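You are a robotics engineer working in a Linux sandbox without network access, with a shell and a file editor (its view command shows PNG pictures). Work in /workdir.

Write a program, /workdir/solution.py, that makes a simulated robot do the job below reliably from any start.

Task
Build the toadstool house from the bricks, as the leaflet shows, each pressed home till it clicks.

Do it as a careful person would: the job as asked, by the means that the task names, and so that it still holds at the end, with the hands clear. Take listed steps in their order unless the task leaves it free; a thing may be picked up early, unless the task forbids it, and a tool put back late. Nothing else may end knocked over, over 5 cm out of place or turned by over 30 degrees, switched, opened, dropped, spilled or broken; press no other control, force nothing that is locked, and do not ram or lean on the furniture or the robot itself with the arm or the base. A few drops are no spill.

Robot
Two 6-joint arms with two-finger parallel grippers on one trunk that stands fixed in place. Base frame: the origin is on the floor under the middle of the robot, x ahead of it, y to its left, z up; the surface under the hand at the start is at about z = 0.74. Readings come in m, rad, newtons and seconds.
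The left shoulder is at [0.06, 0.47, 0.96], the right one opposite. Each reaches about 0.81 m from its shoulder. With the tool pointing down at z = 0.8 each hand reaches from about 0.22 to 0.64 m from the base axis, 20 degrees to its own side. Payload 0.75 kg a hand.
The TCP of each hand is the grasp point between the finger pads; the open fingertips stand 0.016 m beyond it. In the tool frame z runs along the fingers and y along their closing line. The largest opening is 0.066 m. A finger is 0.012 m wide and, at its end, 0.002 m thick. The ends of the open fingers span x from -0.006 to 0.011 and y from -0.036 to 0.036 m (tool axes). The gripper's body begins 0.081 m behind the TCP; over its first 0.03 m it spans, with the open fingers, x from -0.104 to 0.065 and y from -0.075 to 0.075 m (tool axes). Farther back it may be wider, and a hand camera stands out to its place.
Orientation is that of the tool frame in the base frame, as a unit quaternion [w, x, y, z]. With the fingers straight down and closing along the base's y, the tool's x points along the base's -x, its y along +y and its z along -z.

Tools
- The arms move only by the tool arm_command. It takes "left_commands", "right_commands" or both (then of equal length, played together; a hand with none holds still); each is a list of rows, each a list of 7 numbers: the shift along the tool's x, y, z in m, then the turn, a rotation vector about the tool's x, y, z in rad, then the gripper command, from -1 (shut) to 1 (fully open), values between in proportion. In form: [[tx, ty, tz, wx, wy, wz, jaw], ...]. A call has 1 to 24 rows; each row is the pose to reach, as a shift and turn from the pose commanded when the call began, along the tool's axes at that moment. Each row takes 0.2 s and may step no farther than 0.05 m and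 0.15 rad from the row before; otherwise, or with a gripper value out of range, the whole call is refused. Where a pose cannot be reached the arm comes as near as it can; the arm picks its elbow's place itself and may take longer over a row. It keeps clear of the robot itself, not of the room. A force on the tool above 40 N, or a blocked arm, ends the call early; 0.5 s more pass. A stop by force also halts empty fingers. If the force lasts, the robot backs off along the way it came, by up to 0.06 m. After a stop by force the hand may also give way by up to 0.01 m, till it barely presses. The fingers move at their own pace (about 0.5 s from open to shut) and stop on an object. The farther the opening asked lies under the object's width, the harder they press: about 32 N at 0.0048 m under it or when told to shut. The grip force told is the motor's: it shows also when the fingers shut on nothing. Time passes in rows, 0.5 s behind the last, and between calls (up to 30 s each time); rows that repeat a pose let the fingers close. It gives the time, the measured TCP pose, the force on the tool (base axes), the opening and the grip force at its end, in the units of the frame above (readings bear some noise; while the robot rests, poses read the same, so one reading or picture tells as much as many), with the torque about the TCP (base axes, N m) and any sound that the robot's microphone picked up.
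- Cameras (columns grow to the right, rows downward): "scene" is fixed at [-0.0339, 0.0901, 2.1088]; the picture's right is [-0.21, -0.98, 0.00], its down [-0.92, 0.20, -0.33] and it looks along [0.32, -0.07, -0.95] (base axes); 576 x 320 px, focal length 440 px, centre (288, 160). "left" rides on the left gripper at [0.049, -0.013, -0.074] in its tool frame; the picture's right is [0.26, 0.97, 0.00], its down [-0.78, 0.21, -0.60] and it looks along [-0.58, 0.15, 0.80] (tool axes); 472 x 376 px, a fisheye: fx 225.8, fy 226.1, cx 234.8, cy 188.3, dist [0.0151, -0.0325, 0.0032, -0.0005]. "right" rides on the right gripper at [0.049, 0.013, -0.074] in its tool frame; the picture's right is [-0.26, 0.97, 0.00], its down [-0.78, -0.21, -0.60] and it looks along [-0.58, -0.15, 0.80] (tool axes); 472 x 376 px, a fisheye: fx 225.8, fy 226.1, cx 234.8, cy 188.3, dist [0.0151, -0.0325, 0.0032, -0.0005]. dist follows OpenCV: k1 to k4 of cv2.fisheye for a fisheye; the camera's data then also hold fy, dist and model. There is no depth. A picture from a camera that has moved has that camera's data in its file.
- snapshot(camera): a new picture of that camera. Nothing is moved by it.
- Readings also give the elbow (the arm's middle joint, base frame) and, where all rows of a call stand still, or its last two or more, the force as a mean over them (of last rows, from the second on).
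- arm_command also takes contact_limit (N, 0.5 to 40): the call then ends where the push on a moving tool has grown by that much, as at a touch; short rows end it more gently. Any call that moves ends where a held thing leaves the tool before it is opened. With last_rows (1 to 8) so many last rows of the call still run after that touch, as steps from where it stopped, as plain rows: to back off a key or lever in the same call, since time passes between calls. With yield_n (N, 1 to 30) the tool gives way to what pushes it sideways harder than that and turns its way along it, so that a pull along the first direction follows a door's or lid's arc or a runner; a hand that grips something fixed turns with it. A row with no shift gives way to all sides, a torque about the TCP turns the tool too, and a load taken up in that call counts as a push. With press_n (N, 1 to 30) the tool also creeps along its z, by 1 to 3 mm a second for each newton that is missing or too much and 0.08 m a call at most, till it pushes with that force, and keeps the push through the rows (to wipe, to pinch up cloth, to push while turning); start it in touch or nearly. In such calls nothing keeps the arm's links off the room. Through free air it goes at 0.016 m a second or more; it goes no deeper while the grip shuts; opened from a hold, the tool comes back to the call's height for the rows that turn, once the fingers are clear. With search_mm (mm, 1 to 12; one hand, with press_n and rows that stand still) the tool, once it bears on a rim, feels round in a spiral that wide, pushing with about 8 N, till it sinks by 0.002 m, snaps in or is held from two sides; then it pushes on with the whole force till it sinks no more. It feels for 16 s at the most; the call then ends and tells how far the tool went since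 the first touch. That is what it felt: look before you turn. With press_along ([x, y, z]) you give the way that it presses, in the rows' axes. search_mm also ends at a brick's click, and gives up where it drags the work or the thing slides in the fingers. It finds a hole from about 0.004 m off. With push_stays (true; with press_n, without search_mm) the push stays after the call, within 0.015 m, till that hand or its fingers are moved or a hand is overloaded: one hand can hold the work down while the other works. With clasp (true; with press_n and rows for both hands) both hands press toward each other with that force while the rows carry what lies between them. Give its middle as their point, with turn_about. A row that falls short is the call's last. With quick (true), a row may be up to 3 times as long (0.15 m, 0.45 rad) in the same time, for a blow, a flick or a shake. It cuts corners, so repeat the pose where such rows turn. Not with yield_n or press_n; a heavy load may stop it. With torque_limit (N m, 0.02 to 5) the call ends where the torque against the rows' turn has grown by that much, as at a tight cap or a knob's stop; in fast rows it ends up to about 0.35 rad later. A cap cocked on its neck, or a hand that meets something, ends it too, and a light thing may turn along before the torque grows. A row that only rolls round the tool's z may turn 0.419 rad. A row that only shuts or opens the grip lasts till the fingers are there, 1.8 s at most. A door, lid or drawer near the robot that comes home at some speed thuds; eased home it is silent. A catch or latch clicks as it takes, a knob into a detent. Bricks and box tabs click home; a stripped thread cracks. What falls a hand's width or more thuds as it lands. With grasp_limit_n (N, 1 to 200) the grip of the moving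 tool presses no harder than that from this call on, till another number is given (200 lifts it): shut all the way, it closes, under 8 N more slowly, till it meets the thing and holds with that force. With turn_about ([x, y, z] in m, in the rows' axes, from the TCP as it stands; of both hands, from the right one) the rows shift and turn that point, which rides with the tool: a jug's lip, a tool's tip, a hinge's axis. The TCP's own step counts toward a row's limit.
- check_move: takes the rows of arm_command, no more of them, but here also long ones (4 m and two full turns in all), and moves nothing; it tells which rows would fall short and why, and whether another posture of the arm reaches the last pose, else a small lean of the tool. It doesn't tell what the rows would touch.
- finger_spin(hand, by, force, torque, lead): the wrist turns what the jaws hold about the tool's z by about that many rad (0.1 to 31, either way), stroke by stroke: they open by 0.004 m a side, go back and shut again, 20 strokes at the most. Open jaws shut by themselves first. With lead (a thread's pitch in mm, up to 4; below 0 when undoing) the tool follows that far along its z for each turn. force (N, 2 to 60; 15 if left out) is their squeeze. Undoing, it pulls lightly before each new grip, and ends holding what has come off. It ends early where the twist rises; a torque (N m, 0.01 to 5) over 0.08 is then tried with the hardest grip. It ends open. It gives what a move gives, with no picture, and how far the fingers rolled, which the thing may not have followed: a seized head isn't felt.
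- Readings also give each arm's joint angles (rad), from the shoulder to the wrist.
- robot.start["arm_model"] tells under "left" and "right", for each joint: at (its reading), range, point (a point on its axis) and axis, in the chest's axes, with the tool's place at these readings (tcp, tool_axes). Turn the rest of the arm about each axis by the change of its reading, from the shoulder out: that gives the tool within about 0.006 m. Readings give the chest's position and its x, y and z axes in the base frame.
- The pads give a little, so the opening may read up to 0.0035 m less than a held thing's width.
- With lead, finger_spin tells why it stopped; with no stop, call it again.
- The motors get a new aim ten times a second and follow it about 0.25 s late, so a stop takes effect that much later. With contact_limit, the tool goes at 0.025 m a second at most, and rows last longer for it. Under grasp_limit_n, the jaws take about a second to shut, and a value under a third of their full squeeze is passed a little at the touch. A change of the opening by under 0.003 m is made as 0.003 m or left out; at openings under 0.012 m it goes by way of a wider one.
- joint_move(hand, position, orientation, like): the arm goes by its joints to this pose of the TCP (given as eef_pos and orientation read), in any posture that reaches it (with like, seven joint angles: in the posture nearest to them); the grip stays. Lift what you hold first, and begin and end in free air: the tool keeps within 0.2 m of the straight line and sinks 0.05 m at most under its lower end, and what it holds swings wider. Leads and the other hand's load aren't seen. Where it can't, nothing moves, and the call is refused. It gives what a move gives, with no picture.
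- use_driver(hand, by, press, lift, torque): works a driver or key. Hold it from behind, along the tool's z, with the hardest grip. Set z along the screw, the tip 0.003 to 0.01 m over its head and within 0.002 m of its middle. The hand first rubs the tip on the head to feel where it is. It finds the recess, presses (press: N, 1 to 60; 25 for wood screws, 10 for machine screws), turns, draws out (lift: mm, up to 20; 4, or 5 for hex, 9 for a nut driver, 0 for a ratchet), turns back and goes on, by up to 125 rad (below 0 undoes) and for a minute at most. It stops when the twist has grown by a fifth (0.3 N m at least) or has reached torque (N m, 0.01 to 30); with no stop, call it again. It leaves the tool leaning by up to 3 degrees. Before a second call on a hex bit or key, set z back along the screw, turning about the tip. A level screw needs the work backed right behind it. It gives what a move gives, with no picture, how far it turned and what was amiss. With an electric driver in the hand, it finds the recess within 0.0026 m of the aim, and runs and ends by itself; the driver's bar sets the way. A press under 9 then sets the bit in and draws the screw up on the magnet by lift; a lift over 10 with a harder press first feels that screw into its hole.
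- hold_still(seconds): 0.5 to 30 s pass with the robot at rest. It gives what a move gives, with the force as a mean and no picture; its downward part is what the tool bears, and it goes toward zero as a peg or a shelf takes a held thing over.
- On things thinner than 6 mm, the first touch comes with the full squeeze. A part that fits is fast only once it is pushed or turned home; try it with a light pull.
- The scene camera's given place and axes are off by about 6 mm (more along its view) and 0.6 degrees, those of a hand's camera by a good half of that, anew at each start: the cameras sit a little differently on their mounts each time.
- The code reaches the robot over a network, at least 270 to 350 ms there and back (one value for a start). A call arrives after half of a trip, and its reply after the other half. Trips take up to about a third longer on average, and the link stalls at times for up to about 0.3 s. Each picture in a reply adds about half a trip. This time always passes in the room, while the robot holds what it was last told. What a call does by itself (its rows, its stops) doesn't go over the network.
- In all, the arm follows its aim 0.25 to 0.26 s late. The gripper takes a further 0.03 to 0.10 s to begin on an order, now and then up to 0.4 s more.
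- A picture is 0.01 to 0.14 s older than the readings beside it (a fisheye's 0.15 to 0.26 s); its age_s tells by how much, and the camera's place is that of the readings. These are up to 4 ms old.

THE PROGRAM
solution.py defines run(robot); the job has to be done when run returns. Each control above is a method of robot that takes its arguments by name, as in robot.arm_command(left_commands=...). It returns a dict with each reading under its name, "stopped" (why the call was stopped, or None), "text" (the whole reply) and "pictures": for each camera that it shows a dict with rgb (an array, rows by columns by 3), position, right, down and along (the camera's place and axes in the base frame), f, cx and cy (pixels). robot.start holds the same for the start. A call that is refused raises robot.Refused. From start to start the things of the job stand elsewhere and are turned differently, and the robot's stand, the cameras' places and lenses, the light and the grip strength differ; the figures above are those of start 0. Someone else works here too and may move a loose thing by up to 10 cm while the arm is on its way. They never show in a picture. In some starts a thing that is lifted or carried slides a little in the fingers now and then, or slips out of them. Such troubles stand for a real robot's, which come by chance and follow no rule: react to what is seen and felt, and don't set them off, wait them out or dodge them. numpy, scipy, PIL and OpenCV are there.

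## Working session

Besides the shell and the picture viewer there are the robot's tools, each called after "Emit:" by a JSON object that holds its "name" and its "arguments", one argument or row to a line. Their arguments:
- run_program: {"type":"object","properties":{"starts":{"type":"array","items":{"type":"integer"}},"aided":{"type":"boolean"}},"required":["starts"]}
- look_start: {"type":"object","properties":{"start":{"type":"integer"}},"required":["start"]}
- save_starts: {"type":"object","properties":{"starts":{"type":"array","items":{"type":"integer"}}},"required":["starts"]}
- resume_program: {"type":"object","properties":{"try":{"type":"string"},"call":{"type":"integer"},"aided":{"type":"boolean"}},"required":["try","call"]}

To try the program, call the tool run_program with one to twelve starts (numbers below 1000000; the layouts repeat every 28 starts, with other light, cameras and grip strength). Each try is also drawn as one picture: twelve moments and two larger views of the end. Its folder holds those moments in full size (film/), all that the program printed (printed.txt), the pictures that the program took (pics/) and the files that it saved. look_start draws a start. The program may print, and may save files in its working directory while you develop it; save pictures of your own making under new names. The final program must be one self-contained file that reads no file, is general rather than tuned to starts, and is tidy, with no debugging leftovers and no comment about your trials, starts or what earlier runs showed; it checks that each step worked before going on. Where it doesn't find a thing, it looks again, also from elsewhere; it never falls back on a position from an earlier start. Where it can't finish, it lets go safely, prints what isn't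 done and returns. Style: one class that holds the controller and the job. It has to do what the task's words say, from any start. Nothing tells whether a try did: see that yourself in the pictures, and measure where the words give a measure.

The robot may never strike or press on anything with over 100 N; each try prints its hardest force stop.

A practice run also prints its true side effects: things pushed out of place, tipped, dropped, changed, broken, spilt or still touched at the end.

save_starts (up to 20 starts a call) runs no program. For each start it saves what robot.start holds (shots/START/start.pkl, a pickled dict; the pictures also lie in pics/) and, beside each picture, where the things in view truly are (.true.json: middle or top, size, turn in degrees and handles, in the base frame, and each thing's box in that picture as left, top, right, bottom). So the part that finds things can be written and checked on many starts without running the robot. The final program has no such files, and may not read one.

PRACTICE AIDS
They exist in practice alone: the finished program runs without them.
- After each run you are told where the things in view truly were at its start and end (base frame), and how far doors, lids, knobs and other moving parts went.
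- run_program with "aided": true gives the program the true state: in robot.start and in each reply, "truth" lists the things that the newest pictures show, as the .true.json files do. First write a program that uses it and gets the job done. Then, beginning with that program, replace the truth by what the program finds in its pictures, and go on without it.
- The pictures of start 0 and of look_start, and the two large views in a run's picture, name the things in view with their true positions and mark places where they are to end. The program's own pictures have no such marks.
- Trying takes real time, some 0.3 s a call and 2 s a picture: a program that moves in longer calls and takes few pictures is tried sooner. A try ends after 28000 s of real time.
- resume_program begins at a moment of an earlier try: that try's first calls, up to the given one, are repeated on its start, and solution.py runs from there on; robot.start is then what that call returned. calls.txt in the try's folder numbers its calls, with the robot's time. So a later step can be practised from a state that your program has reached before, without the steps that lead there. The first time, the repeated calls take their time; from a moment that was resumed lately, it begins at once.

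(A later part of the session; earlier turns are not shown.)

```bash
cd /workdir; cat src/g_plan*; sed -n 1,200p src/k_control.py
```

```text
# ---------------------------------------------------------------- the leaflet's steps

# The round bricks go in beside the finished house: the hand leans away from it, turned and tilted by so much.
ROUND_WAYS = [(0.7, 0.47), (0.35, 0.47), (0.0, 0.5), (-0.25, 0.61)]


def make_step(colour, kind, column, level, row=3.5, overhang=0):
    """A brick about this column and row of the base plate, its x pointing outward; it is held over the studs it sits on."""
    place = ((column - 3.5) * PITCH, (row - 2.5) * PITCH, PLATE_H + level * BRICK_H)
    step = part(kind, colour, pose(rot_z(np.pi * (column < 3.5)), place))
    step.ways, step.middle = [(0, 0), (np.pi, 0)], -overhang * PITCH / 2
    if kind == "round":
        step.ways = [(np.sign(place[0]) * (np.pi / 2 + inward), lean) for inward, lean in ROUND_WAYS]
    step.grasps = [grasp_frame(step.middle, 0, finger_height(kind), heading, lean) for heading, lean in step.ways]
    return step


def finger_height(kind):
    return 0.001 if kind == "flat" else 0.0075


STEPS = [make_step(*entry) for entry in (
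    ("white", "2x2", 1.5, 0), ("white", "2x2", 5.5, 0), ("yellow", "2x2", 1.5, 1), ("yellow", "2x2", 5.5, 1),
    ("white", "arch", 3.5, 2), ("red", "2x4", 1.5, 3, 3.5, 1), ("red", "2x4", 5.5, 3, 3.5, 1),
    ("white", "2x2", 2.5, 4), ("red", "2x2", 4.5, 4), ("red", "slope", 0.5, 4), ("red", "slope", 6.5, 4),
    ("red", "2x2", 3.5, 5), ("red", "slope", 1.5, 5), ("white", "slope", 5.5, 5), ("red", "flat", 3.5, 6),
    ("orange", "round", 0.5, 0, 0.5), ("blue", "round", 6.5, 0, 0.5))]
BASE = part("base", "green")

# Where a brick is tried, one place after the other, about where its studs are seen.
TRIES = np.array([(0, 0, 0), (0, 0, 0), (0, 0.8, 0), (0, -0.8, 0), (0.8, 0, 0), (-0.8, 0, 0),
                  (0, 0, 0), (0, 1.5, 0), (0, -1.5, 0), (1.4, 0, 0), (-1.4, 0, 0), (0, 0, 0)]) / 1000


def alike(a, b):
    return (a.kind, a.colour) == (b.kind, b.colour)


def heading_to(hand, point):
    return np.arctan2(point[1] - SHOULDER[hand][1], point[0] - SHOULDER[hand][0])


def reach_to(hand, points):
    return norm(np.asarray(points)[..., :2] - SHOULDER[hand][:2], axis=-1)


def twins(kind, frame):
    """All frames in which the brick looks the same."""
    return [frame @ pose(rot_z(yaw)) for yaw in np.arange(0, 6.2, SHAPES[kind].period)]


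def between(a, b, count):
    return [nudged(a, t * gap(b, a)) for t in np.linspace(0, 1, count)]


def opening_for(hand, tool, heights, askew=False):
    """The widest opening at which the hand can come to this pose round a brick, or 0."""
    if joint_margin(hand, tool) > 0:
        for opening in (0.056,) if askew else (0.048, 0.042, 0.038):
            points = hand_points(opening)
            if min(clearance(heights, hand, tool @ shift(z=-back), points) for back in (0, 0.02)) > 0:
                return opening
    return 0


def ways_to_take(hand, kind, frame, heights):
    """The grasps by which the hand can take a brick: the tool in its frame, before and after the fingers turn it."""
    shape, far = SHAPES[kind], reach_to(hand, frame[:3, 3])
    square = shape.half[0] < PITCH
    for skew, lean in grid([0, 0.15, -0.15, 0.3, -0.3, 0.5, -0.5][:7 if square else 5], [0, 0.2, 0.38, 0.54, 0.68, 0.85]):
        for x in {0, (PITCH - shape.half[0]).round(3) * (lean > 0.5), (0.009 - shape.half[0]).round(3) * (lean > 0.8)}:
            for quarter in range(0, 4, 1 if square else 2) if far + x < 0.61 + 0.2 * lean else ():
                tips = finger_height("flat" if kind == "slope" and quarter % 2 else kind)
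                before, after = (pose(rot_z(quarter * np.pi / 2)) @ grasp_frame(x, 0, tips, heading, lean)
                                 for heading in (skew, skew * (kind == "round")))
                if opening_for(hand, frame @ before, heights, not np.allclose(before, after)):
                    risk = 3 * abs(skew) + (tips < finger_height(kind)) + 0.5 * (shape.half[0] + x < 0.012)
                    risk += joint_margin(hand, frame @ before) < 0.025
                    yield Record(lean=lean, before=before, after=after, risk=risk)


def stud_pairs(kind, heading, point, weight=120):
    """The pairs of studs that the fingertips can rest on, those nearest to this heading and point first."""
    studs, pairs = SHAPES[kind].studs + STUD_H * UP, []
    for a, b in zip(*np.triu_indices(len(studs), 1)):
        apart, middle = studs[b] - studs[a], (studs[a] + studs[b]) / 2
        swing = (np.arctan2(apart[1], apart[0]) - heading) % np.pi - np.pi / 2
        if norm(apart) < 0.059:
            pairs.append(Record(place=middle + 0.003 * rot_z(heading + swing)[:, 0], heading=heading + swing,
                                opening=norm(apart) - 0.0025,
                                cost=2 * abs(swing) + weight * norm(middle[:2] - point) - 20 * norm(apart)))
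    return sorted(pairs, key=lambda pair: pair.cost)


def touch_on(hand, frame, pair, leans, heights):
    """The tool, in the thing's frame, with its fingertips on the studs at the first lean that will do, or None."""
    points = hand_points(pair.opening)
    for lean in leans:
        touch = grasp_frame(*pair.place, pair.heading, lean)
        if joint_margin(hand, frame @ touch) > 0.05 and clearance(heights, hand, frame @ touch, points) > 0.001:
            return touch
    return None


def house_solids(site, steps):
    return [(step.kind, site @ step.pose) for step in steps]


def building_grasp(hand, site, step):
    """The step's grasp that leaves the joints room and leans least across the arm, and that room."""
    def room(grasp):
        tool = site @ step.pose @ grasp
        margin = min(joint_margin(hand, tool), joint_margin(hand, shift(z=0.03) @ tool), 0.2)
        return margin, -round(abs(rot_z(heading_to(hand, tool[:3, 3]))[:, 1] @ tool[:3, 2]), 3)

    grasp = max(step.grasps, key=room)
    return grasp, room(grasp)[0]


def can_build(hand, site, steps, ground, margin):
    """Whether the hand reaches the steps on a base plate at this site, with the leaflet out of the way."""
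    return all(room > margin and clearance(ground, hand, site @ step.pose @ grasp, hand_points(0.048)) > 0.01
               for step in steps for grasp, room in [building_grasp(hand, site, step)])


class Builder:
    """The controller of both arms, what it knows of the table, and the job."""

    def __init__(self, robot):
        self.robot, self.reading = robot, robot.start
        self.state, self.doubt = np.zeros(2 * len(ARM_DOUBT)), np.diag(np.tile(ARM_DOUBT, 2) ** 2)
        self.arms = {hand: Record(aim=None, opening=WIDE, seen_at=self.joints(hand), mount=None, load=None, anchored=False,
                                  sags=([0.0] * 2, [0.0] * 2), slots=np.arange(len(ARM_DOUBT)) + index * len(ARM_DOUBT))
                     for index, hand in enumerate(SIDE)}
        self.things, self.leaflet = [], None
        self.house = self.new_thing([BASE], np.eye(4))
        self.ground = np.full(CELLS.shape[:2], TABLE, np.float32)
        self.hand, self.site, self.spread, self.unfound, self.surveys = None, None, [], 0, 0
        self.done, self.clicks, self.clicks_due = 0, 0, 1

    # ------------------------------------------------------------ moving

    def command(self, control, **arguments):
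        try:
            self.reading = control(**arguments)
        except self.robot.Refused as refusal:
            raise RuntimeError(f"a move was refused: {refusal}") from refusal
        self.listen(self.reading)

    def listen(self, reply):
        """Counts the bricks that click home, less those that pop loose."""
        heard = str(reply.get("heard"))
        self.clicks += heard.count("click") - heard.count("pop")

    def joints(self, hand):
        side = -SIDE[hand]
        q = np.delete(self.reading[hand + "_joint angles"], 2) * (side, 1, 1, side, 1, side)
        tool, rates = chain(hand, q)
        weights = np.array([5, 5, 5, 0.5, 0.5, 0.5])
        rates, rest = rates * weights[:, None], gap(reading_pose(self.reading, hand), tool) * weights
        return q + np.linalg.solve(rates.T @ rates + np.eye(6), rates.T @ rest)

    def tool(self, hand):
        return true_tool(hand, self.joints(hand), self.state[self.arms[hand].slots])

    def as_read(self, hand, target):
        """What the tool's pose reads when it truly is at the target."""
        errors, plain = self.state[self.arms[hand].slots], target
        for _ in range(3):
            q = joints_for(hand, plain)
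            plain = nudged(target, gap(chain(hand, q)[0], true_tool(hand, q, errors)))
        return plain

    def leads(self, hand, q):
        """The joints' leads, with what this arm's shoulder has lately needed beyond the usual."""
        leads = usual_leads(hand, q)
        leads[:, 1] += [np.median(sags[-15:]) for sags in self.arms[hand].sags]
        return leads

    def easy_aim(self, hand, q):
        """The aims under which the joints stay where they are."""
        return q + self.leads(hand, q).mean(0) * (1, 1, 1, 1, 0, 1)

    def anchor(self, hand):
        """Gives the arm an aim that is known exactly, where it stands."""
        q, side = self.easy_aim(hand, self.joints(hand)), -SIDE[hand]
        tool = chain(hand, q)[0]
        self.command(self.robot.joint_move, hand=hand, position=tool[:3, 3].tolist(),
                     orientation=np.roll(Rotation.from_matrix(tool[:3, :3]).as_quat(), 1).tolist(),
                     like=np.insert(q * (side, 1, 1, side, 1, side), 2, 0).tolist())
        self.arms[hand].aim, self.arms[hand].anchored = q, not self.reading["stopped"]

    def send(self, hand, aims, opening=None):
        """Plays joint aims as rows."""
        arm = self.arms[hand]
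        arm.opening = arm.opening if opening is None else opening
        aims, frames = list(aims), [chain(hand, arm.aim)[0]]
        while aims:
            frames, rows = frames[-1:], []
            while aims and len(rows) < 24:
                frame = chain(hand, aims[0])[0]
                step = gap(frame, frames[-1])
                if norm(step[:3]) > 0.049 or norm(step[3:]) > 0.148:
                    aims.insert(0, (aims[0] + arm.aim) / 2)
                    continue
                arm.aim, row = aims.pop(0), inverse(frames[0]) @ frame
                frames.append(frame)
                rows.append([*row[:3, 3].tolist(), *turn_of(row).tolist(), 2 * float(arm.opening) / WIDE - 1])
            self.command(self.robot.arm_command, **{hand + "_commands": rows})
            stop = self.reading["stopped"]
            if stop:
                arm.aim, arm.anchored = self.joints(hand), False
                self.anchor(hand)
                raise RuntimeError(f"the {hand} arm was stopped: {stop}")
            if "out of reach" in self.reading["text"] or self.adrift(hand):
                dbg('CLIPPED', self.reading["text"][:400])
                self.anchor(hand)
                frames = [chain(hand, arm.aim)[0]]

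    def adrift(self, hand):
        """Whether the tool rests far from its aim though nothing holds it back: then the robot has another aim."""
        away = gap(chain(hand, self.arms[hand].aim)[0], chain(hand, self.easy_aim(hand, self.joints(hand)))[0])
        return norm(away[:3]) > 0.025 + 0.001 * norm(self.reading[hand + "_wrist_force"])

    def path(self, hand, targets):
        """Joint angles that take the tool from where it is through the targets on straight lines."""
        path = [self.joints(hand)]
        for target in targets:
            goal = self.as_read(hand, target)
            start, change = path[-1], joints_for(hand, goal) - path[-1]
            begin = chain(hand, start)[0][:3, 3]
            for t in np.linspace(0, 1, 6 + int(norm(goal[:3, 3] - begin) / 0.025 + abs(change[5]) / 0.25))[1:]:
                q = start + t * change
                for _ in range(3 * (t < 1)):
                    tool, rates = chain(hand, q)
                    rates, error = rates[:3, :3], begin + t * (goal[:3, 3] - begin) - tool[:3, 3]
                    q[:3] += np.linalg.solve(rates.T @ rates + 0.001 * np.eye(3), rates.T @ error)
                path.append(q)
        return path

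    def move(self, hand, *targets, pace=0.035, opening=None, push=0.0):
        """Takes the tool through the targets, each joint's aim leading it by its friction."""
        path = self.path(hand, targets)
        frames = [chain(hand, q)[0] for q in path]
        steps = np.array([gap(b, a) for a, b in zip(frames, frames[1:])])
        rows = np.r_[0, np.cumsum(np.maximum(norm(steps[:, :3], axis=1) / pace, norm(steps[:, 3:], axis=1) / 0.12))]
        times = rows[-1] - np.r_[0, 0.1, 0.4, np.arange(1, rows[-1])]
        times = times[np.r_[True, times[1:] > 0]][::-1]
        last, aims = path[0], []
        back, forth = self.leads(hand, last)
        way = np.clip((self.arms[hand].aim - last - back) / (forth - back), 0.2, 0.8)
        for q in np.transpose([np.interp(times, rows, joint) for joint in np.transpose(path)]):
            moving = np.abs(q - last) > 0.001
            way, last = np.where(moving, q > last, way), np.where(moving, q, last)
            back, forth = self.leads(hand, q)
            aims.append(q + back + way * (forth - back) + self.strain(hand, q, push))
        self.send(hand, aims, opening)
        q, sunk, arm = self.joints(hand), path[-1][1] - path[0][1], self.arms[hand]
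        if len(targets) == 1 and abs(sunk) > 0.015 and not push and self.reading[hand + "_wrist_force"][2] < 8:
            arm.sags[int(sunk > 0)].append((arm.aim - q - usual_leads(hand, q))[int(sunk > 0), 1])

    def travel(self, hand, target, opening=None):
        """Moves to the target high enough above all that is known, after the other arm has made room."""
        if target is not PARKED[hand]:
            self.park("left" if hand == "right" else "right")
        arm = self.arms[hand]
        if not arm.anchored:
            self.anchor(hand)
        start, opening = self.tool(hand), None if arm.load else opening
        heights, points = self.heights(0.012), self.riders(hand, max(arm.opening, opening or 0))
        for level in np.arange(min(start[2, 3], target[2, 3]), TABLE + 0.35, 0.015):
            ends = [shift(z=max(level - end[2, 3], 0)) @ end for end in (start, target)]
            path = self.path(hand, ends)[len(self.path(hand, ends[:1])) - 1:]
            errors = self.state[arm.slots]
            if min(clearance(heights, hand, true_tool(hand, q, errors), points) for q in path) > 0.009:
                break
        if level > start[2, 3] + 0.002:
            self.move(hand, ends[0], pace=0.025)
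        self.move(hand, ends[1], target, opening=opening)

    def arrive(self, hand, target, slack):
        """Takes the tool to the target's height within the slack, unless it is kept well off; tells whether it is near."""
        aim = target
        for attempt in range(4):
            self.move(hand, aim, pace=0.012)
            error = gap(self.tool(hand), target)
            dbg('pick', error * U, [np.median(s[-15:]).round(4) for s in self.arms[hand].sags])
            if (norm(error[:2]) < 0.003 and abs(error[2]) < slack) or error[2] > 0.007:
                break
            aim = shift(z=-np.clip(error[2], -0.003, 0.002) * (attempt > 0)) @ aim
        return norm(error[:3]) < 0.007

    @staticmethod
    def strain(hand, q, push):
        """How far the aims must lead the joints for the tool to push straight down with this force."""
        return -push * chain(hand, q)[1][2] / STIFFNESS

    def rest(self, hand, opening=None):
        """Takes all push off the tool and leaves the joints where they are; then sets the fingers."""
        q, strain = self.joints(hand), self.strain(hand, self.joints(hand), 1)
        if abs(strain @ (self.arms[hand].aim - self.easy_aim(hand, q))) > 0.02 * np.abs(strain).sum():
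            self.anchor(hand)
        if opening is not None:
            self.send(hand, [self.easy_aim(hand, q)], opening)

    def settle(self, hand, held, goal, tolerance=0.00035):
        """Trims the wrist till the frame held, lowered by the shoulder alone, would land on the goal."""
        extra, before = np.zeros(3), np.zeros(6)
        for _ in range(11):
            q = self.joints(hand)
            frame, rates = self.tool(hand) @ held, chain(hand, q)[1]
            rates[:3] += np.cross(rates[3:].T, frame[:3, 3] - self.tool(hand)[:3, 3]).T
            error = gap(goal, frame)
            if norm(error[:3]) > 0.02:
                raise RuntimeError("the hand doesn't come over the studs")
            lower = error[2] / rates[2, 1]
            error -= rates[:, 1] * lower
            rates -= np.outer(rates[:, 1], rates[2] / rates[2, 1])
            trims = np.linalg.solve(rates[[0, 1, 5], 3:], error[[0, 1, 5]])
            sizes = np.abs(trims) * np.r_[norm(rates[:2, 3:5], axis=0), 0.035]
            dbg('settle', np.round(error * U, 2), sizes * 1e3, (self.arms[hand].aim - q) * 1e3)
            if sizes.max() < tolerance:
                return
```

```bash
cd /workdir; sed -n 201,430p src/k_control.py
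```

```text
            (back, forth), aim = self.leads(hand, q), self.easy_aim(hand, q)
            aim[1] = q[1] + forth[1] - 0.005
            stuck = np.abs(q - before)[3:] < 0.001
            extra = np.where(stuck & (sizes > tolerance), extra + 0.002 * np.sign(trims), 0)
            trimmed = q[3:] + trims + extra + np.where(trims > 0, forth[3:], back[3:])
            aim[3:], before = np.where(sizes > tolerance, trimmed, aim[3:]), q
            self.send(hand, [aim])
            tolerance *= 1.05

    def lower(self, hand, drop, push):
        """Lowers the tool by the shoulder alone, so that the other joints stay trimmed, and on to a light push."""
        q = self.joints(hand)
        start = self.easy_aim(hand, q)
        start[1] = q[1] + self.leads(hand, q)[1, 1]
        end = start.copy()
        end[1] += self.strain(hand, q, push)[1] - drop / chain(hand, q)[1][2, 1]
        self.send(hand, np.linspace(start, end, 4)[1:])

    def press(self, hand, start, push):
        """Pushes straight down; the joints with little friction keep the tool where it was at the joint angles start."""
        q = self.joints(hand)
        tool, rates = chain(hand, q)
        light, weights = [0, 3, 4, 5], np.array([1, 1, 0, 0.04, 0.04, 0.04])
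        drift = gap(chain(hand, start)[0], tool) * weights
        q[light] += 1.5 * np.linalg.lstsq(rates[:, light] * weights[:, None], drift, rcond=None)[0]
        end = self.easy_aim(hand, q)
        end[1] = q[1] + self.leads(hand, q)[1, 1]
        end += self.strain(hand, q, push)
        self.send(hand, np.linspace(self.arms[hand].aim, end, 4)[1:])

    # ------------------------------------------------------------ seeing

    def solids(self, *skipped):
        """The kind and frame of each part that stands on the table."""
        return [(p.kind, self.where(thing) @ p.pose) for thing in self.things
                if all(thing is not s for s in skipped) for p in thing.parts]

    def heights(self, margin, *skipped):
        """The map of heights; a house that has been lost may stand anywhere round its last place."""
        heights = height_map(self.ground, self.solids(*skipped), margin)
        if self.house.parts[1:] and not self.knows(self.house):
            top = TABLE + max(p.pose[2, 3] for p in self.house.parts) + BRICK_H + STUD_H
            heights = np.maximum(heights, top * (norm(CELLS - self.where(self.house)[:2, 3], axis=2) < 0.18))
        return heights.astype(np.float32)

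    def riders(self, hand, opening):
        """The points of the hand and its load in the tool's frame."""
        load = self.arms[hand].load
        held = [apply(load.held, SHAPES[load.parts[0].kind].edges[::3, :3])] if load else []
        return np.vstack([hand_points(2 * PITCH if load else opening)] + held)

    def look_at(self, point, distance=0.16, hand=None, swing=0.0):
        """A view of a point of the table from this far beyond the fingers, by the nearer hand unless one is named."""
        hand = hand or ("left" if point[1] > 0 else "right")
        heading = heading_to(hand, point)
        heights, points = self.heights(0.015), hand_points(WIDE)
        for back, lean in grid(distance + np.arange(0, 0.3, 0.04), np.arange(0, 0.9, 0.12)):
            tool = on_table(point, heading) @ pose(rot_y(-lean) @ rot_z(swing) @ DOWN) @ shift(z=-back)
            if joint_margin(hand, tool) > 0.1 and clearance(heights, hand, tool, points) > 0.02:
                self.travel(hand, tool, WIDE)
                break
        return self.look(hand)

    def picture(self, camera):
        reply = self.robot.snapshot(camera=camera)
        self.listen(reply)
        return reply["pictures"][camera]

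    def look(self, hand):
        """A view from the hand; the arm's local error is forgotten as far as it has moved since the last."""
        arm, q = self.arms[hand], self.joints(hand)
        kept = np.exp(-norm((q - arm.seen_at) * (1, 1, 1, 1, 1, 0.3)) / 0.5)
        local, arm.seen_at = arm.slots[LOCAL], q
        self.state[local] *= kept
        self.doubt[local] *= kept
        self.doubt[:, local] *= kept
        self.doubt[local, local] += (1.02 - kept ** 2) * ARM_DOUBT[LOCAL] ** 2
        view = make_view(self.picture(hand), self.tool(hand) @ arm.mount)
        view.hand, view.q = hand, q
        return view

    def new_thing(self, parts, frame):
        thing = Record(parts=parts, slots=len(self.state) + np.arange(3), held=None, sure=False, range=9.0, moves=0)
        self.state, self.doubt = np.pad(self.state, (0, 3)), np.pad(self.doubt, (0, 3))
        self.put(thing, frame)
        return thing

    def put(self, thing, frame, doubt=0.02):
        self.state[thing.slots] = *frame[:2, 3], yaw_of(frame)
        self.loosen(thing, doubt)

    def loosen(self, thing, doubt):
        self.doubt[thing.slots, thing.slots] += (doubt * np.array([1, 1, 20])) ** 2

    def where(self, thing):
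        return on_table(self.state[thing.slots[:2]], self.state[thing.slots[2]])

    def sensitivity(self, view, thing, in_tool, state):
        """Where a frame that is seen from the tool lies, and how its gap to the thing changes with the state."""
        slots = self.arms[view.hand].slots
        seen, rates = true_tool(view.hand, view.q, state[slots]) @ in_tool, np.zeros((6, len(state)))
        rates[:, slots] = np.transpose([gap(seen, true_tool(view.hand, view.q, state[slots] + 1e-5 * d) @ in_tool) * 1e5
                                        for d in np.eye(len(slots))])
        rates[[0, 1, 5], thing.slots] = 1
        return seen, rates

    def weigh(self, view, thing, fit):
        """The arm's errors and the things' places as this fit would correct them, and how odd the fit is."""
        in_tool = self.arms[view.hand].mount @ inverse(view.pose) @ fit.pose
        noise = 4 * np.linalg.inv(fit.information + np.eye(6)) + np.diag([1e-8] * 3 + [1e-6] * 3)
        state = self.state
        for _ in range(2):
            seen, rates = self.sensitivity(view, thing, in_tool, state)
            surprise = gap(seen, on_table(state[thing.slots[:2]], state[thing.slots[2]])) + rates @ (state - self.state)
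            spread = rates @ self.doubt @ rates.T + noise
            gain = np.linalg.solve(spread, rates @ self.doubt).T
            state = self.state + gain @ surprise
        return Record(state=state, doubt=self.doubt - gain @ spread @ gain.T, surprise=surprise,
                      oddness=surprise @ np.linalg.solve(spread, surprise))

    def fuse(self, view, thing, fit):
        """Takes a fit into the map; one far from what was expected tells that the thing has been moved."""
        result, before = self.weigh(view, thing, fit), (self.state.copy(), self.doubt.copy())
        dbg('fuse', thing.parts[0].colour, thing.parts[0].kind, result.surprise * U, 'chi %.1f match %.2f col %.2f n %d' % (result.oddness, fit.match, fit.colour, fit.count))
        if result.oddness > 25:
            self.put(thing, fit.pose)
            result = self.weigh(view, thing, fit)
        if result.oddness > 50:
            self.state, self.doubt = before
            return False
        self.state, self.doubt = result.state, (result.doubt + result.doubt.T) / 2
        view.pose = true_tool(view.hand, view.q, self.state[self.arms[view.hand].slots]) @ self.arms[view.hand].mount
        return True

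    def loads(self):
        return [(arm.load.parts[0].kind, self.tool(hand) @ arm.load.held) for hand, arm in self.arms.items() if arm.load]

    def around(self, thing):
        """The solids that may hide the thing from a hand's camera."""
        place = self.where(thing)[:2, 3]
        return self.loads() + [(kind, frame) for kind, frame in self.solids(thing)
                               if norm(frame[:2, 3] - place) < 0.08 + frame[2, 3] - TABLE]

    def track(self, view, thing):
        """Finds a known thing in the view about where it is expected."""
        guess, others = self.where(thing), self.around(thing)
        rates = self.sensitivity(view, thing, self.arms[view.hand].mount @ inverse(view.pose) @ guess, self.state)[1]
        sigma = np.sqrt(np.diag(rates @ self.doubt @ rates.T))
        guesses = search(view, thing.parts, guess, min(0.005 + 2.5 * norm(sigma[:2]), 0.035),
                         span(min(3 * sigma[5], 0.4), 0.1), others)
        fits = [locate(view, thing.parts, [start], [0.01] * 3 + [0.06, 0.06, 0.1], others) for start in [guess] + guesses]
        fit = max(fits, key=lambda fit: fit.merit - 0.004 * min(self.weigh(view, thing, fit).oddness, 25))
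        if thing is self.house and stud_off(view, thing.parts, fit.pose, others):
            dbg('STUD OFF', 'match %.2f col %.2f n %d' % (fit.match, fit.colour, fit.count))
            return False
        if not convincing(thing.parts, fit): dbg('untracked', thing.parts[0].colour, thing.parts[0].kind, guess[:2, 3] * 1e3, 'match %.2f col %.2f n %d' % (fit.match, fit.colour, fit.count))
        return convincing(thing.parts, fit) and self.fuse(view, thing, fit)

    def examine(self, view, thing, area=None):
        """Decides anew what the thing at this place is and how it is turned."""
        colour, place, others = thing.parts[0].colour, self.where(thing)[:3, 3], self.around(thing)
        kinds = sorted({step.kind for step in STEPS if step.colour == colour})
        kinds = [kind for kind in kinds if area is None or area > 2.4 * SHAPES[kind].half.prod() or len(kinds) == 1]
        choices = [thing.parts] if thing is self.house else [[part(kind, colour)] for kind in kinds]
        fits = [identify(view, parts, place, others) for parts in choices]
        before = self.where(thing)
        for fit in fits:
            if len(fit.parts) == 1:
                fit.pose = min(twins(fit.parts[0].kind, fit.pose), key=lambda frame: norm(gap(frame, before)))
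            self.put(thing, fit.pose)
            fit.evidence -= self.weigh(view, thing, fit).oddness
        fits.sort(key=lambda fit: -fit.evidence)
        dbg('examine', colour, place[:2] * 1e3, [(f.parts[0].kind, round(f.evidence), round(f.match, 2), round(float(f.colour), 2)) for f in fits])
        if not fits or not convincing(fits[0].parts, fits[0]) or share_shown(view, fits[0].parts, fits[0].pose) < 0.6:
            return False
        thing.parts, thing.range = fits[0].parts, norm(place - view.pose[:3, 3])
        needed = max([95] + [fit.evidence + 15 for fit in fits[1:]])
        thing.sure = fits[0].evidence > needed and share_shown(view, thing.parts, fits[0].pose) > 0.85
        self.put(thing, fits[0].pose)
        return self.fuse(view, thing, fits[0])

    def forget(self, thing):
        self.things = [other for other in self.things if other is not thing]

    def unexplained(self, view, reach):
        """The patches of the view that are neither the leaflet nor a known thing."""
        covered = outline(view, apply(self.leaflet, on_sheet(grid([-1, 1], [-1, 1]) * (SHEET / 2 + 0.015))))
        for kind, frame in self.solids() + self.loads():
            covered |= outline(view, apply(frame, SHAPES[kind].corners), 2)
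        return patches(view, covered, reach)

    def scan(self, view, target=None):
        """Brings the map up to date with all that the view shows from near by."""
        for thing in sorted(self.things, key=lambda t: norm(self.where(t)[:3, 3] - view.pose[:3, 3])):
            distance = norm(self.where(thing)[:3, 3] - view.pose[:3, 3])
            shown = share_shown(view, thing.parts, self.where(thing))
            points = apply(self.where(thing), SHAPES[thing.parts[0].kind].studs)
            if thing is target or (distance < NEAR and shown > 0.8 and unhidden(view, points, self.around(thing)).all()):
                doubtful = thing is not self.house and (not thing.sure or (thing is target and distance < 0.75 * thing.range))
                if not (not doubtful and self.track(view, thing)) and not self.examine(view, thing):
                    dbg('forget', thing.parts[0].colour, thing.parts[0].kind)
                    self.forget(thing)
        self.discover(view)
        if self.knows(self.house):
            base = inverse(self.where(self.house))
            self.things = [self.house] + [brick for brick in self.bricks() if (
                np.abs((base @ self.where(brick))[:2, 3]) > SHAPES["base"].half).any()]

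    def discover(self, view):
        """Adds to the map what the view shows from near by and no known thing explains."""
        tried = []
        while True:
            fresh = [p for p in self.unexplained(view, NEAR) if all(norm(p.place - place) > 0.015 for place in tried)
                     and not (p.colour == "green" and self.knows(self.house))]
            if not fresh:
                return
            patch = min(fresh, key=lambda p: (p.colour != "green", norm(p.place - view.pose[:3, 3])))
            thing = self.house if patch.colour == "green" else self.new_thing([part("2x2", patch.colour)], np.eye(4))
            tried.append(patch.place)
            self.put(thing, on_table(patch.place, 0))
            if self.examine(view, thing, patch.area):
                self.things = [thing] + [other for other in self.things if other is self.house
                                         or norm(self.state[other.slots[:2]] - self.state[thing.slots[:2]]) > 0.028]

    def knows(self, thing):
        return any(thing is other for other in self.things)
```

```bash
cd /workdir; sed -n 1,330p src/l_job.py
```

```text
    def bricks(self):
        return [thing for thing in self.things if thing is not self.house]

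    def steps_left(self):
        return STEPS[len(self.house.parts) - 1:]

    def missing(self):
        """The parts that are still to be built in and whose place isn't known."""
        wanted = list(self.steps_left())
        for brick in self.bricks():
            matches = [index for index, step in enumerate(wanted) if alike(step, brick.parts[0]) and brick.sure]
            wanted = [step for index, step in enumerate(wanted) if index not in matches[:1]]
        return wanted + ([] if self.knows(self.house) else [BASE])

    def suspect(self, brick):
        """Whether the brick may be another than it seems: it was seen badly, or there are too many of its kind."""
        mates = [other for other in self.bricks() if other.sure and alike(other.parts[0], brick.parts[0])]
        return not brick.sure or len(mates) > sum(alike(step, brick.parts[0]) for step in self.steps_left())

    def scene(self):
        """The fixed camera's view with both arms parked, shifted so that it agrees with the map."""
        for hand in SIDE:
            self.park(hand)
        view = make_view(self.picture("scene"))
        coloured = [thing for thing in self.things if thing.parts[0].colour != "white"]
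        if len(coloured) > 2:
            moves = grid(span(0.06, 0.002), span(0.06, 0.002), [0])
            score = sum(colour_score(view, colour_samples(view, thing.parts[:1], self.where(thing), []), self.where(thing), moves)
                        for thing in coloured)
            view.pose = shift(*-moves[score.argmax()]) @ view.pose
        leaflet = find_leaflet(view) if len(self.house.parts) == 1 else None
        for picture in self.robot.start["pictures"].values() if self.leaflet is None else ():
            leaflet = find_leaflet(make_view(picture)) if leaflet is None else leaflet
        if leaflet is not None:
            self.leaflet, self.ground = leaflet, ground_with(leaflet)
        if self.leaflet is None:
            raise RuntimeError("the leaflet isn't in sight")
        if self.spread and self.hand is None:
            self.spread += table_corners(view, np.array(self.spread))
        return view

    def detour(self, hint, place):
        """The cost of looking at this hint next: the base plate comes first, bare table far from all things last."""
        remote = min(reach_to(hand, hint.place) for hand in SIDE) > 0.78 or abs(hint.place[1]) > 0.57
        lonely = min((norm(self.where(thing)[:3, 3] - hint.place) for thing in self.things), default=0) > 0.16
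        return (norm(hint.place - place) + 0.5 * (hint.place[1] * place[1] < 0) + 2 * remote - (hint.colour == "green")
                + (3 + lonely) * (hint.colour is None))

    def survey(self):
        """Looks for missing things: where the fixed camera shows something of their colour, then all over."""
        hints = self.unexplained(self.scene(), 9)
        raster = grid(np.arange(0.26, 0.75, 0.06), np.arange(-0.48, 0.57, 0.065), [TABLE])
        raster = [point for point in raster if lookup(self.ground, cell_of(point)) < TABLE + 0.05]
        hints += [Record(colour=None, place=point) for point in raster]
        place, looks, swing = (0.45, 0, TABLE), {}, (0, 0.7, -0.7)[self.surveys % 3]
        self.surveys += 1
        while self.missing():
            colours = {step.colour for step in self.missing()}
            unsure = [brick for brick in self.bricks() if self.suspect(brick) and looks.get(brick.slots[0], 0) < 2]
            hints = [hint for hint in hints if hint.colour is None or hint.colour in colours]
            if unsure and not any(hint.colour for hint in hints):
                brick = min(unsure, key=lambda other: (other.sure, looks.get(other.slots[0], 0)))
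                count = looks[brick.slots[0]] = looks.get(brick.slots[0], 0) + 1
                brick.sure = False
                self.scan(self.look_at(self.where(brick)[:3, 3], 0.07, swing=0.8 * (count - 1)), brick)
            elif hints:
                hint = min(hints, key=lambda h: self.detour(h, place))
                place, view = hint.place, self.look_at(hint.place, swing=swing * (hint.colour is None))
                self.scan(view)
                hints = [h for h in hints if h is not hint and not (
                    norm(h.place - view.pose[:3, 3]) < NEAR - 0.03 and share_shown(view, [STEPS[5]], on_table(h.place, 0)) > 0.95)]
            else:
                break
        self.unfound = len(self.missing())
        certain = self.solids(*(brick for brick in self.bricks() if not brick.sure))
        self.spread += [point for kind, frame in certain for point in apply(frame, SHAPES[kind].corners)[:, :2]]
        dbg('MAP', [(t.parts[0].colour[0] + t.parts[0].kind, (self.where(t)[:2, 3] * 1e3).round().astype(int).tolist()) for t in self.things], 'missing', [(p.colour, p.kind) for p in self.missing()])

    def table(self):
        """The cells that surely lie on the table: those among the points that are known to."""
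        cells = np.zeros(self.ground.shape, np.uint8)
        cv2.fillConvexPoly(cells, cv2.convexHull(cell_of(np.array(self.spread)).round().astype(np.int32)), 1)
        return (cells > 0) & (self.ground < TABLE + 0.001)

    # ------------------------------------------------------------ handling

    def park(self, hand):
        if norm(self.tool(hand)[:3, 3] - PARKED[hand][:3, 3]) > 0.06:
            self.travel(hand, PARKED[hand], WIDE)

    def width(self, hand):
        return self.reading[hand + "_gripper_width"]

    def holds(self, hand):
        return self.width(hand) > 0.027

    def pick(self, hand, brick, before, after):
        """Takes the brick with this grasp, unless a look from near by shows that things have changed."""
        kind, expected = brick.parts[0].kind, self.where(brick)
        self.travel(hand, expected @ before @ shift(z=-0.04), WIDE)
        self.scan(self.look(hand), brick)
        change, tool = gap(self.where(brick), expected), self.where(brick) @ before
        if not self.knows(brick) or brick.parts[0].kind != kind or norm(change[:2]) > 0.015 or abs(change[5]) > 0.3:
            return False
        opening = opening_for(hand, tool, self.heights(0.003, brick), not np.allclose(before, after))
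        if not opening:
            return False
        self.move(hand, tool @ shift(z=-0.025), opening=opening)
        self.loosen(brick, 0.01)
        if not self.arrive(hand, tool, 0.25 * apply(before, TIP)[2] + 0.0005):
            raise RuntimeError("the fingers don't get round the brick")
        self.grip(hand, brick, self.where(brick), after)
        dbg('gripped', self.width(hand) * 1e3)
        if self.width(hand) > 2 * PITCH + 0.0015:
            brick.held = inverse(self.tool(hand)) @ self.where(brick)
        self.move(hand, shift(z=0.03) @ self.tool(hand), pace=0.015)
        return True

    def grip(self, hand, brick, frame, grasp):
        """Shuts the fingers on the brick that stands at the frame; their pads centre it and square it up."""
        found = inverse(self.tool(hand)) @ frame
        tilt = np.arctan2(found[0, 2], found[2, 2]) - np.arctan2(grasp[2, 0], grasp[2, 2])
        brick.held, brick.sighted = pose(rot_y(tilt) @ grasp[:3, :3].T, found[:3, 3] * (1, 0, 1)), False
        self.send(hand, [self.arms[hand].aim], 0)
        if not self.holds(hand):
            raise RuntimeError("the fingers haven't got hold of the brick")
        self.forget(brick)
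        self.arms[hand].load = brick

    def let_go(self, hand):
        """Opens just enough to rise past the studs and bricks beside this one, then wider."""
        opening = max(0.0345, self.width(hand) + 0.003)
        self.arms[hand].load = None
        self.rest(hand)
        self.rest(hand, opening)
        tool = self.tool(hand)
        for rise in (0.008, 0.012):
            if self.tool(hand)[2, 3] < tool[2, 3] + 0.004:
                self.move(hand, shift(z=rise) @ tool, pace=0.006)
        self.move(hand, shift(z=0.012) @ tool @ shift(z=-0.03), pace=0.012, opening=opening + 0.0075)

    def put_down(self, hand, spot):
        brick = self.arms[hand].load
        if not is_free(self.heights(0), brick.parts[0].kind, spot):
            raise RuntimeError("the place for the brick isn't free")
        self.travel(hand, shift(z=0.012) @ spot @ inverse(brick.held))
        if gap(self.tool(hand) @ brick.held, spot)[2] < 0.02:
            self.move(hand, spot @ inverse(brick.held), pace=0.008, push=1.5)
        dbg('put', gap(self.tool(hand) @ brick.held, spot) * U)
        if gap(self.tool(hand) @ brick.held, spot)[2] > 0.011:
            raise RuntimeError("the brick doesn't get down to the table")
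        self.put(brick, self.tool(hand) @ brick.held, 0.003)
        self.things.append(brick)
        brick.moves += 1
        self.let_go(hand)

    def direct_grasp(self, kind, frame, step, heights):
        """A grasp with which the building hand can take a brick from here straight to its step, or None."""
        grasps = twins(kind, np.eye(4)) @ building_grasp(self.hand, self.site, step)[0]
        grasps = sorted(grasps, key=lambda grasp: np.abs(joints_for(self.hand, frame @ grasp)[[3, 5]]).sum())
        openings = [opening_for(self.hand, tool, heights) * (joint_margin(self.hand, tool) > 0.025) for tool in frame @ grasps]
        return grasps[np.argmax(openings)] if max(openings) else None

    def carries_after(self, brick, spot, heights):
        """How often a brick at this spot must yet be set down before it can be built in."""
        kind = brick.parts[0].kind
        step = next((step for step in self.steps_left() if alike(step, brick.parts[0])), None)
        if step is None or self.direct_grasp(kind, spot, step, heights) is not None:
            return 0
        for count, hand in enumerate(sorted(SIDE, key=lambda name: name != self.hand), 1):
            if any(ways_to_take(hand, kind, spot, heights)):
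                return count
        return np.inf

    def best_spot(self, hand, brick, grasp, reserved):
        """The cost and frame of the best free place where the hand can set the brick down for the building hand."""
        kind, lean, table = brick.parts[0].kind, np.hypot(*grasp[:2, 2]), self.table()
        heights, later = self.heights(0.004, brick), height_map(self.ground, self.solids(brick) + reserved, 0.004)
        kept_off = cv2.dilate(later, np.ones((5, 5), np.uint8))
        room = cv2.distanceTransform((later < TABLE + 0.001).astype(np.uint8), cv2.DIST_L2, 3)[::6, ::6] * CELL
        inside = cv2.erode(table.astype(np.uint8), np.ones((11, 11), np.uint8))[::6, ::6] > 0
        good = inside & (room > PITCH + 0.012) & (np.abs(reach_to(hand, CELLS[::6, ::6]) - 0.44 - 0.2 * lean) < 0.14)
        places, room = CELLS[::6, ::6][good], room[good] - norm(SHAPES[kind].half)
        costs = (10 * (np.abs(reach_to(self.hand, places) - 0.43) - 0.11).clip(0) + 15 * (0.035 - room).clip(0)
                 + 15 * (0.15 - norm(places - self.site[:2, 3], axis=1)).clip(0) + 15 * (0.3 - places[:, 0]).clip(0)
                 + 0.5 * norm(places - self.where(brick)[:2, 3], axis=1))
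        best = (np.inf, None)
        for _ in range(min(30, len(costs))):
            cost, place = costs.min(), places[costs.argmin()]
            costs[norm(places - place, axis=1) < 0.02] = np.inf
            for swing in (0, 0.5, -0.5, 1.0, -1.0, 1.5):
                spot = on_table(place, heading_to(hand, place) + swing + np.pi - yaw_of(grasp))
                if (cost + 0.1 * abs(swing) < best[0] and stands_on(table, kind, spot) and is_free(kept_off, kind, spot)
                        and joint_margin(hand, spot @ grasp) > 0.05 and opening_for(hand, spot @ grasp, heights) > 0.04):
                    total = cost + 0.1 * abs(swing) + 1.2 * self.carries_after(brick, spot, later)
                    best = min(best, (total, spot), key=lambda entry: entry[0])
        return best

    def bring(self, brick, reserved=()):
        """Moves a brick toward a free place near the building hand, or else slides it; tells whether there was a way."""
        plans, heights = [], self.heights(0.004, brick)
        for hand in SIDE:
            grasps = list(ways_to_take(hand, brick.parts[0].kind, self.where(brick), heights))
            grasps.sort(key=lambda grasp: (-grasp.risk, -abs(joints_for(hand, self.where(brick) @ grasp.before)[5])))
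            for grasp in {grasp.lean: grasp for grasp in grasps}.values():
                cost, spot = self.best_spot(hand, brick, grasp.after, list(reserved))
                plans.append((cost + 0.6 * grasp.lean + grasp.risk + 0.1 * (hand != self.hand), hand, grasp, spot))
        cost, hand, grasp, spot = min(plans, key=lambda plan: plan[0], default=(np.inf,) * 4)
        dbg('BRING', brick.parts[0].colour, brick.parts[0].kind, self.where(brick)[:2, 3] * 1e3, *([hand, grasp.lean, round(grasp.risk, 2), spot[:2, 3] * 1e3, round(cost, 2)] if cost < 99 else ['drag']))
        if cost == np.inf:
            return self.drag(brick)
        if self.pick(hand, brick, grasp.before, grasp.after):
            self.put_down(hand, spot)
        return True

    def ways_to_slide(self, hand, thing, goal):
        """The opening, and the tool in the thing's frame along the way, by which the fingertips can slide it to the goal."""
        frames, heights, kind = between(self.where(thing), goal, 5), self.heights(0.004, thing), thing.parts[0].kind
        maps = [np.maximum(heights, height_map(self.ground, house_solids(frame, thing.parts[1:]), 0.004)) for frame in frames]
        heading, back = heading_to(hand, frames[2][:3, 3]) - yaw_of(frames[2]), (inverse(goal) @ frames[0])[:2, 3]
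        for pair in stud_pairs(kind, heading, 0.4 * SHAPES[kind].height * back / (norm(back) + 0.001)):
            touches = []
            for frame, heights in zip(frames, maps):
                touches.append(touch_on(hand, frame, pair, np.arange(0, 0.9, 0.0625), heights))
                if touches[-1] is None:
                    break
            else:
                yield Record(opening=pair.opening, touches=np.array(touches))

    def slide(self, hand, thing, goal, way):
        """Rests the fingertips on the thing and draws it over the table to the goal."""
        expected = self.where(thing)
        self.travel(hand, expected @ way.touches[0] @ shift(z=-0.06), WIDE)
        self.scan(self.look(hand), thing)
        change = gap(self.where(thing), expected)
        if self.knows(thing) and norm(change[:2]) < 0.012 and abs(change[5]) < 0.2:
            tools = shift(z=-0.002) @ np.array(between(self.where(thing), goal, len(way.touches))) @ way.touches
            self.move(hand, shift(z=0.017) @ tools[0], opening=way.opening)
            self.move(hand, tools[0], pace=0.008, push=5)
            dbg('touch', way.opening, gap(self.tool(hand), tools[0]) * U, self.reading[hand + '_wrist_force'])
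            self.move(hand, *tools[1:], pace=0.01, push=5)
            dbg('slid', gap(self.tool(hand), tools[-1]) * U, self.reading[hand + '_wrist_force'])
            self.put(thing, self.tool(hand) @ inverse(way.touches[-1]), 0.012)
            self.move(hand, shift(z=0.03) @ self.tool(hand), pace=0.015)
            self.scan(self.look_at(self.where(thing)[:3, 3], 0.13, hand), thing)
            dbg('after', gap(self.where(thing), goal) * U)

    def drag(self, brick):
        """Slides a brick that no hand can grip toward a place where one can; tells whether there was a way."""
        kind, start, table, heights = brick.parts[0].kind, self.where(brick), self.table(), self.heights(0.004, brick)
        hand, plans = min(SIDE, key=lambda name: reach_to(name, start[:3, 3])), []
        far = max(reach_to(hand, start[:3, 3]), 0.57)
        for length, angle in grid(np.arange(0.03, 0.16, 0.02), np.arange(0, 6.2, np.pi / 8)):
            goal = shift(length * np.cos(angle), length * np.sin(angle)) @ start
            bumps = sum(not is_free(heights, kind, frame) for frame in between(start, goal, 7)[1:])
            gain = far - max(reach_to(hand, goal[:3, 3]), 0.57)
            if stands_on(table, kind, goal) and (gain > 0.02 or (not bumps and any(ways_to_take(hand, kind, goal, heights)))):
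                plans.append((bumps + 5 * length - 25 * gain, goal))
        for _, goal in sorted(plans, key=lambda plan: plan[0])[:12]:
            for way in self.ways_to_slide(hand, brick, goal):
                dbg('DRAG', hand, start[:2, 3] * 1e3, goal[:2, 3] * 1e3, np.arccos(-way.touches[0][2, 2] * 0.99999))
                self.slide(hand, brick, goal, way)
                return True
        return False

    def make_room(self, brick, reserved=()):
        """Moves the brick; where there is no way to, or carrying it about hasn't helped, one that stands near it."""
        frame = self.where(brick)
        others = sorted(self.bricks(), key=lambda other: norm(gap(self.where(other), frame)[:2]))[1:4]
        others = [other for other in others if norm(gap(self.where(other), frame)[:2]) < 0.16]
        keep_free = [*reserved, ("base", frame), *house_solids(self.site, STEPS)]
        clearing = (self.bring(other, keep_free) for other in others)
        cleared = brick.moves > 1 and any(clearing)
        if self.knows(brick) and not (self.bring(brick, reserved) or cleared or any(clearing)):
            raise RuntimeError(f"the {brick.parts[0].colour} {brick.parts[0].kind} can't be reached")

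    # ------------------------------------------------------------ the job

    def in_the_way(self, site):
        """The bricks that the base plate would meet on its way to the site."""
        places = np.array([self.where(brick)[:3, 3] for brick in self.bricks()]).reshape(-1, 3)
        sizes = np.array([norm(SHAPES[brick.parts[0].kind].half) for brick in self.bricks()])
        gaps = [norm((np.abs(apply(inverse(frame), places)[:, :2]) - SHAPES["base"].half).clip(0), axis=1)
                for frame in between(self.where(self.house), site, 7)[1:]]
        return [brick for brick, near in zip(self.bricks(), np.min(gaps, 0) < sizes + 0.002) if near]

    def choose_site(self):
        """Chooses the building hand and the base plate's site so that the least has to be carried about."""
        table, here, steps = self.table(), self.where(self.house), self.steps_left()
        places = np.array([self.where(brick)[:2, 3] for brick in self.bricks()]).reshape(-1, 2)
        cells, options = CELLS[::10, ::10][table[::10, ::10]], []
        fronts = twins("base", here) if len(self.house.parts) == 1 else [here]
        for hand, other in (("left", "right"), ("right", "left")):
            reaches = reach_to(hand, places)
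            shared = cells[(reach_to(hand, cells) < 0.56) & (reach_to(other, cells) < 0.68)]
            sites = [on_table(cell, heading_to(hand, cell) - np.pi / 2 + swing)
                     for cell in cells[np.abs(reach_to(hand, cells) - 0.45) < 0.085] for swing in span(0.75, 0.25)]
            for site in sites + fronts:
                stays, place = any(site is front for front in fronts), site[:2, 3]
                swing = np.arccos(np.sin(heading_to(hand, place) - yaw_of(site)))
                if swing < 0.9 and (stays or stands_on(table, "base", site)):
                    front = min(fronts, key=lambda frame: norm(gap(site, frame)))
                    handover = (norm(shared - place, axis=1) > 0.14).sum() > 3
                    far = norm(place - here[:2, 3])
                    cost = ((reaches > 0.57).sum() + (reaches > 0.68).sum() * (not handover)
                            + 0.3 * (norm(places - place, axis=1) < 0.12).sum() + 15 * max(reach_to(hand, place) - 0.49, 0)
                            + 5 * far + 20 * max(far - 0.25, 0) + 0.5 * abs(gap(site, front)[5]) + 2 * (not stays) + swing ** 2)
                    if not stays:
                        cost += 1.5 * len(self.in_the_way(site @ inverse(front) @ here))
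                    options.append((cost, hand, site, front, stays))
        for cost, hand, site, front, stays in sorted(options, key=lambda option: option[0]):
            if can_build(hand, site, steps, self.ground, 0.1 if stays else 0.19) and reach_to(hand, here[:3, 3]) < 0.72:
                self.hand, self.site = hand, site
                if front is not fronts[0]:
                    self.state[self.house.slots[2]] += np.pi
                dbg('SITE', hand, show(here), show(site), round(cost, 1), stays)
                return stays
        raise RuntimeError("there is no place to build")

    def site_house(self):
        """Slides the base plate to where one hand can do all the steps, with the bricks cleared from its way."""
        for attempt in range(8):
            if self.choose_site():
                return
            reserved = [("base", frame) for frame in between(self.where(self.house), self.site, 8)]
            for brick in self.in_the_way(self.site):
                if self.knows(brick):
                    self.make_room(brick, reserved + house_solids(self.site, STEPS))
            ways = list(islice(self.ways_to_slide(self.hand, self.house, self.site), 1 + 2 * attempt))
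```

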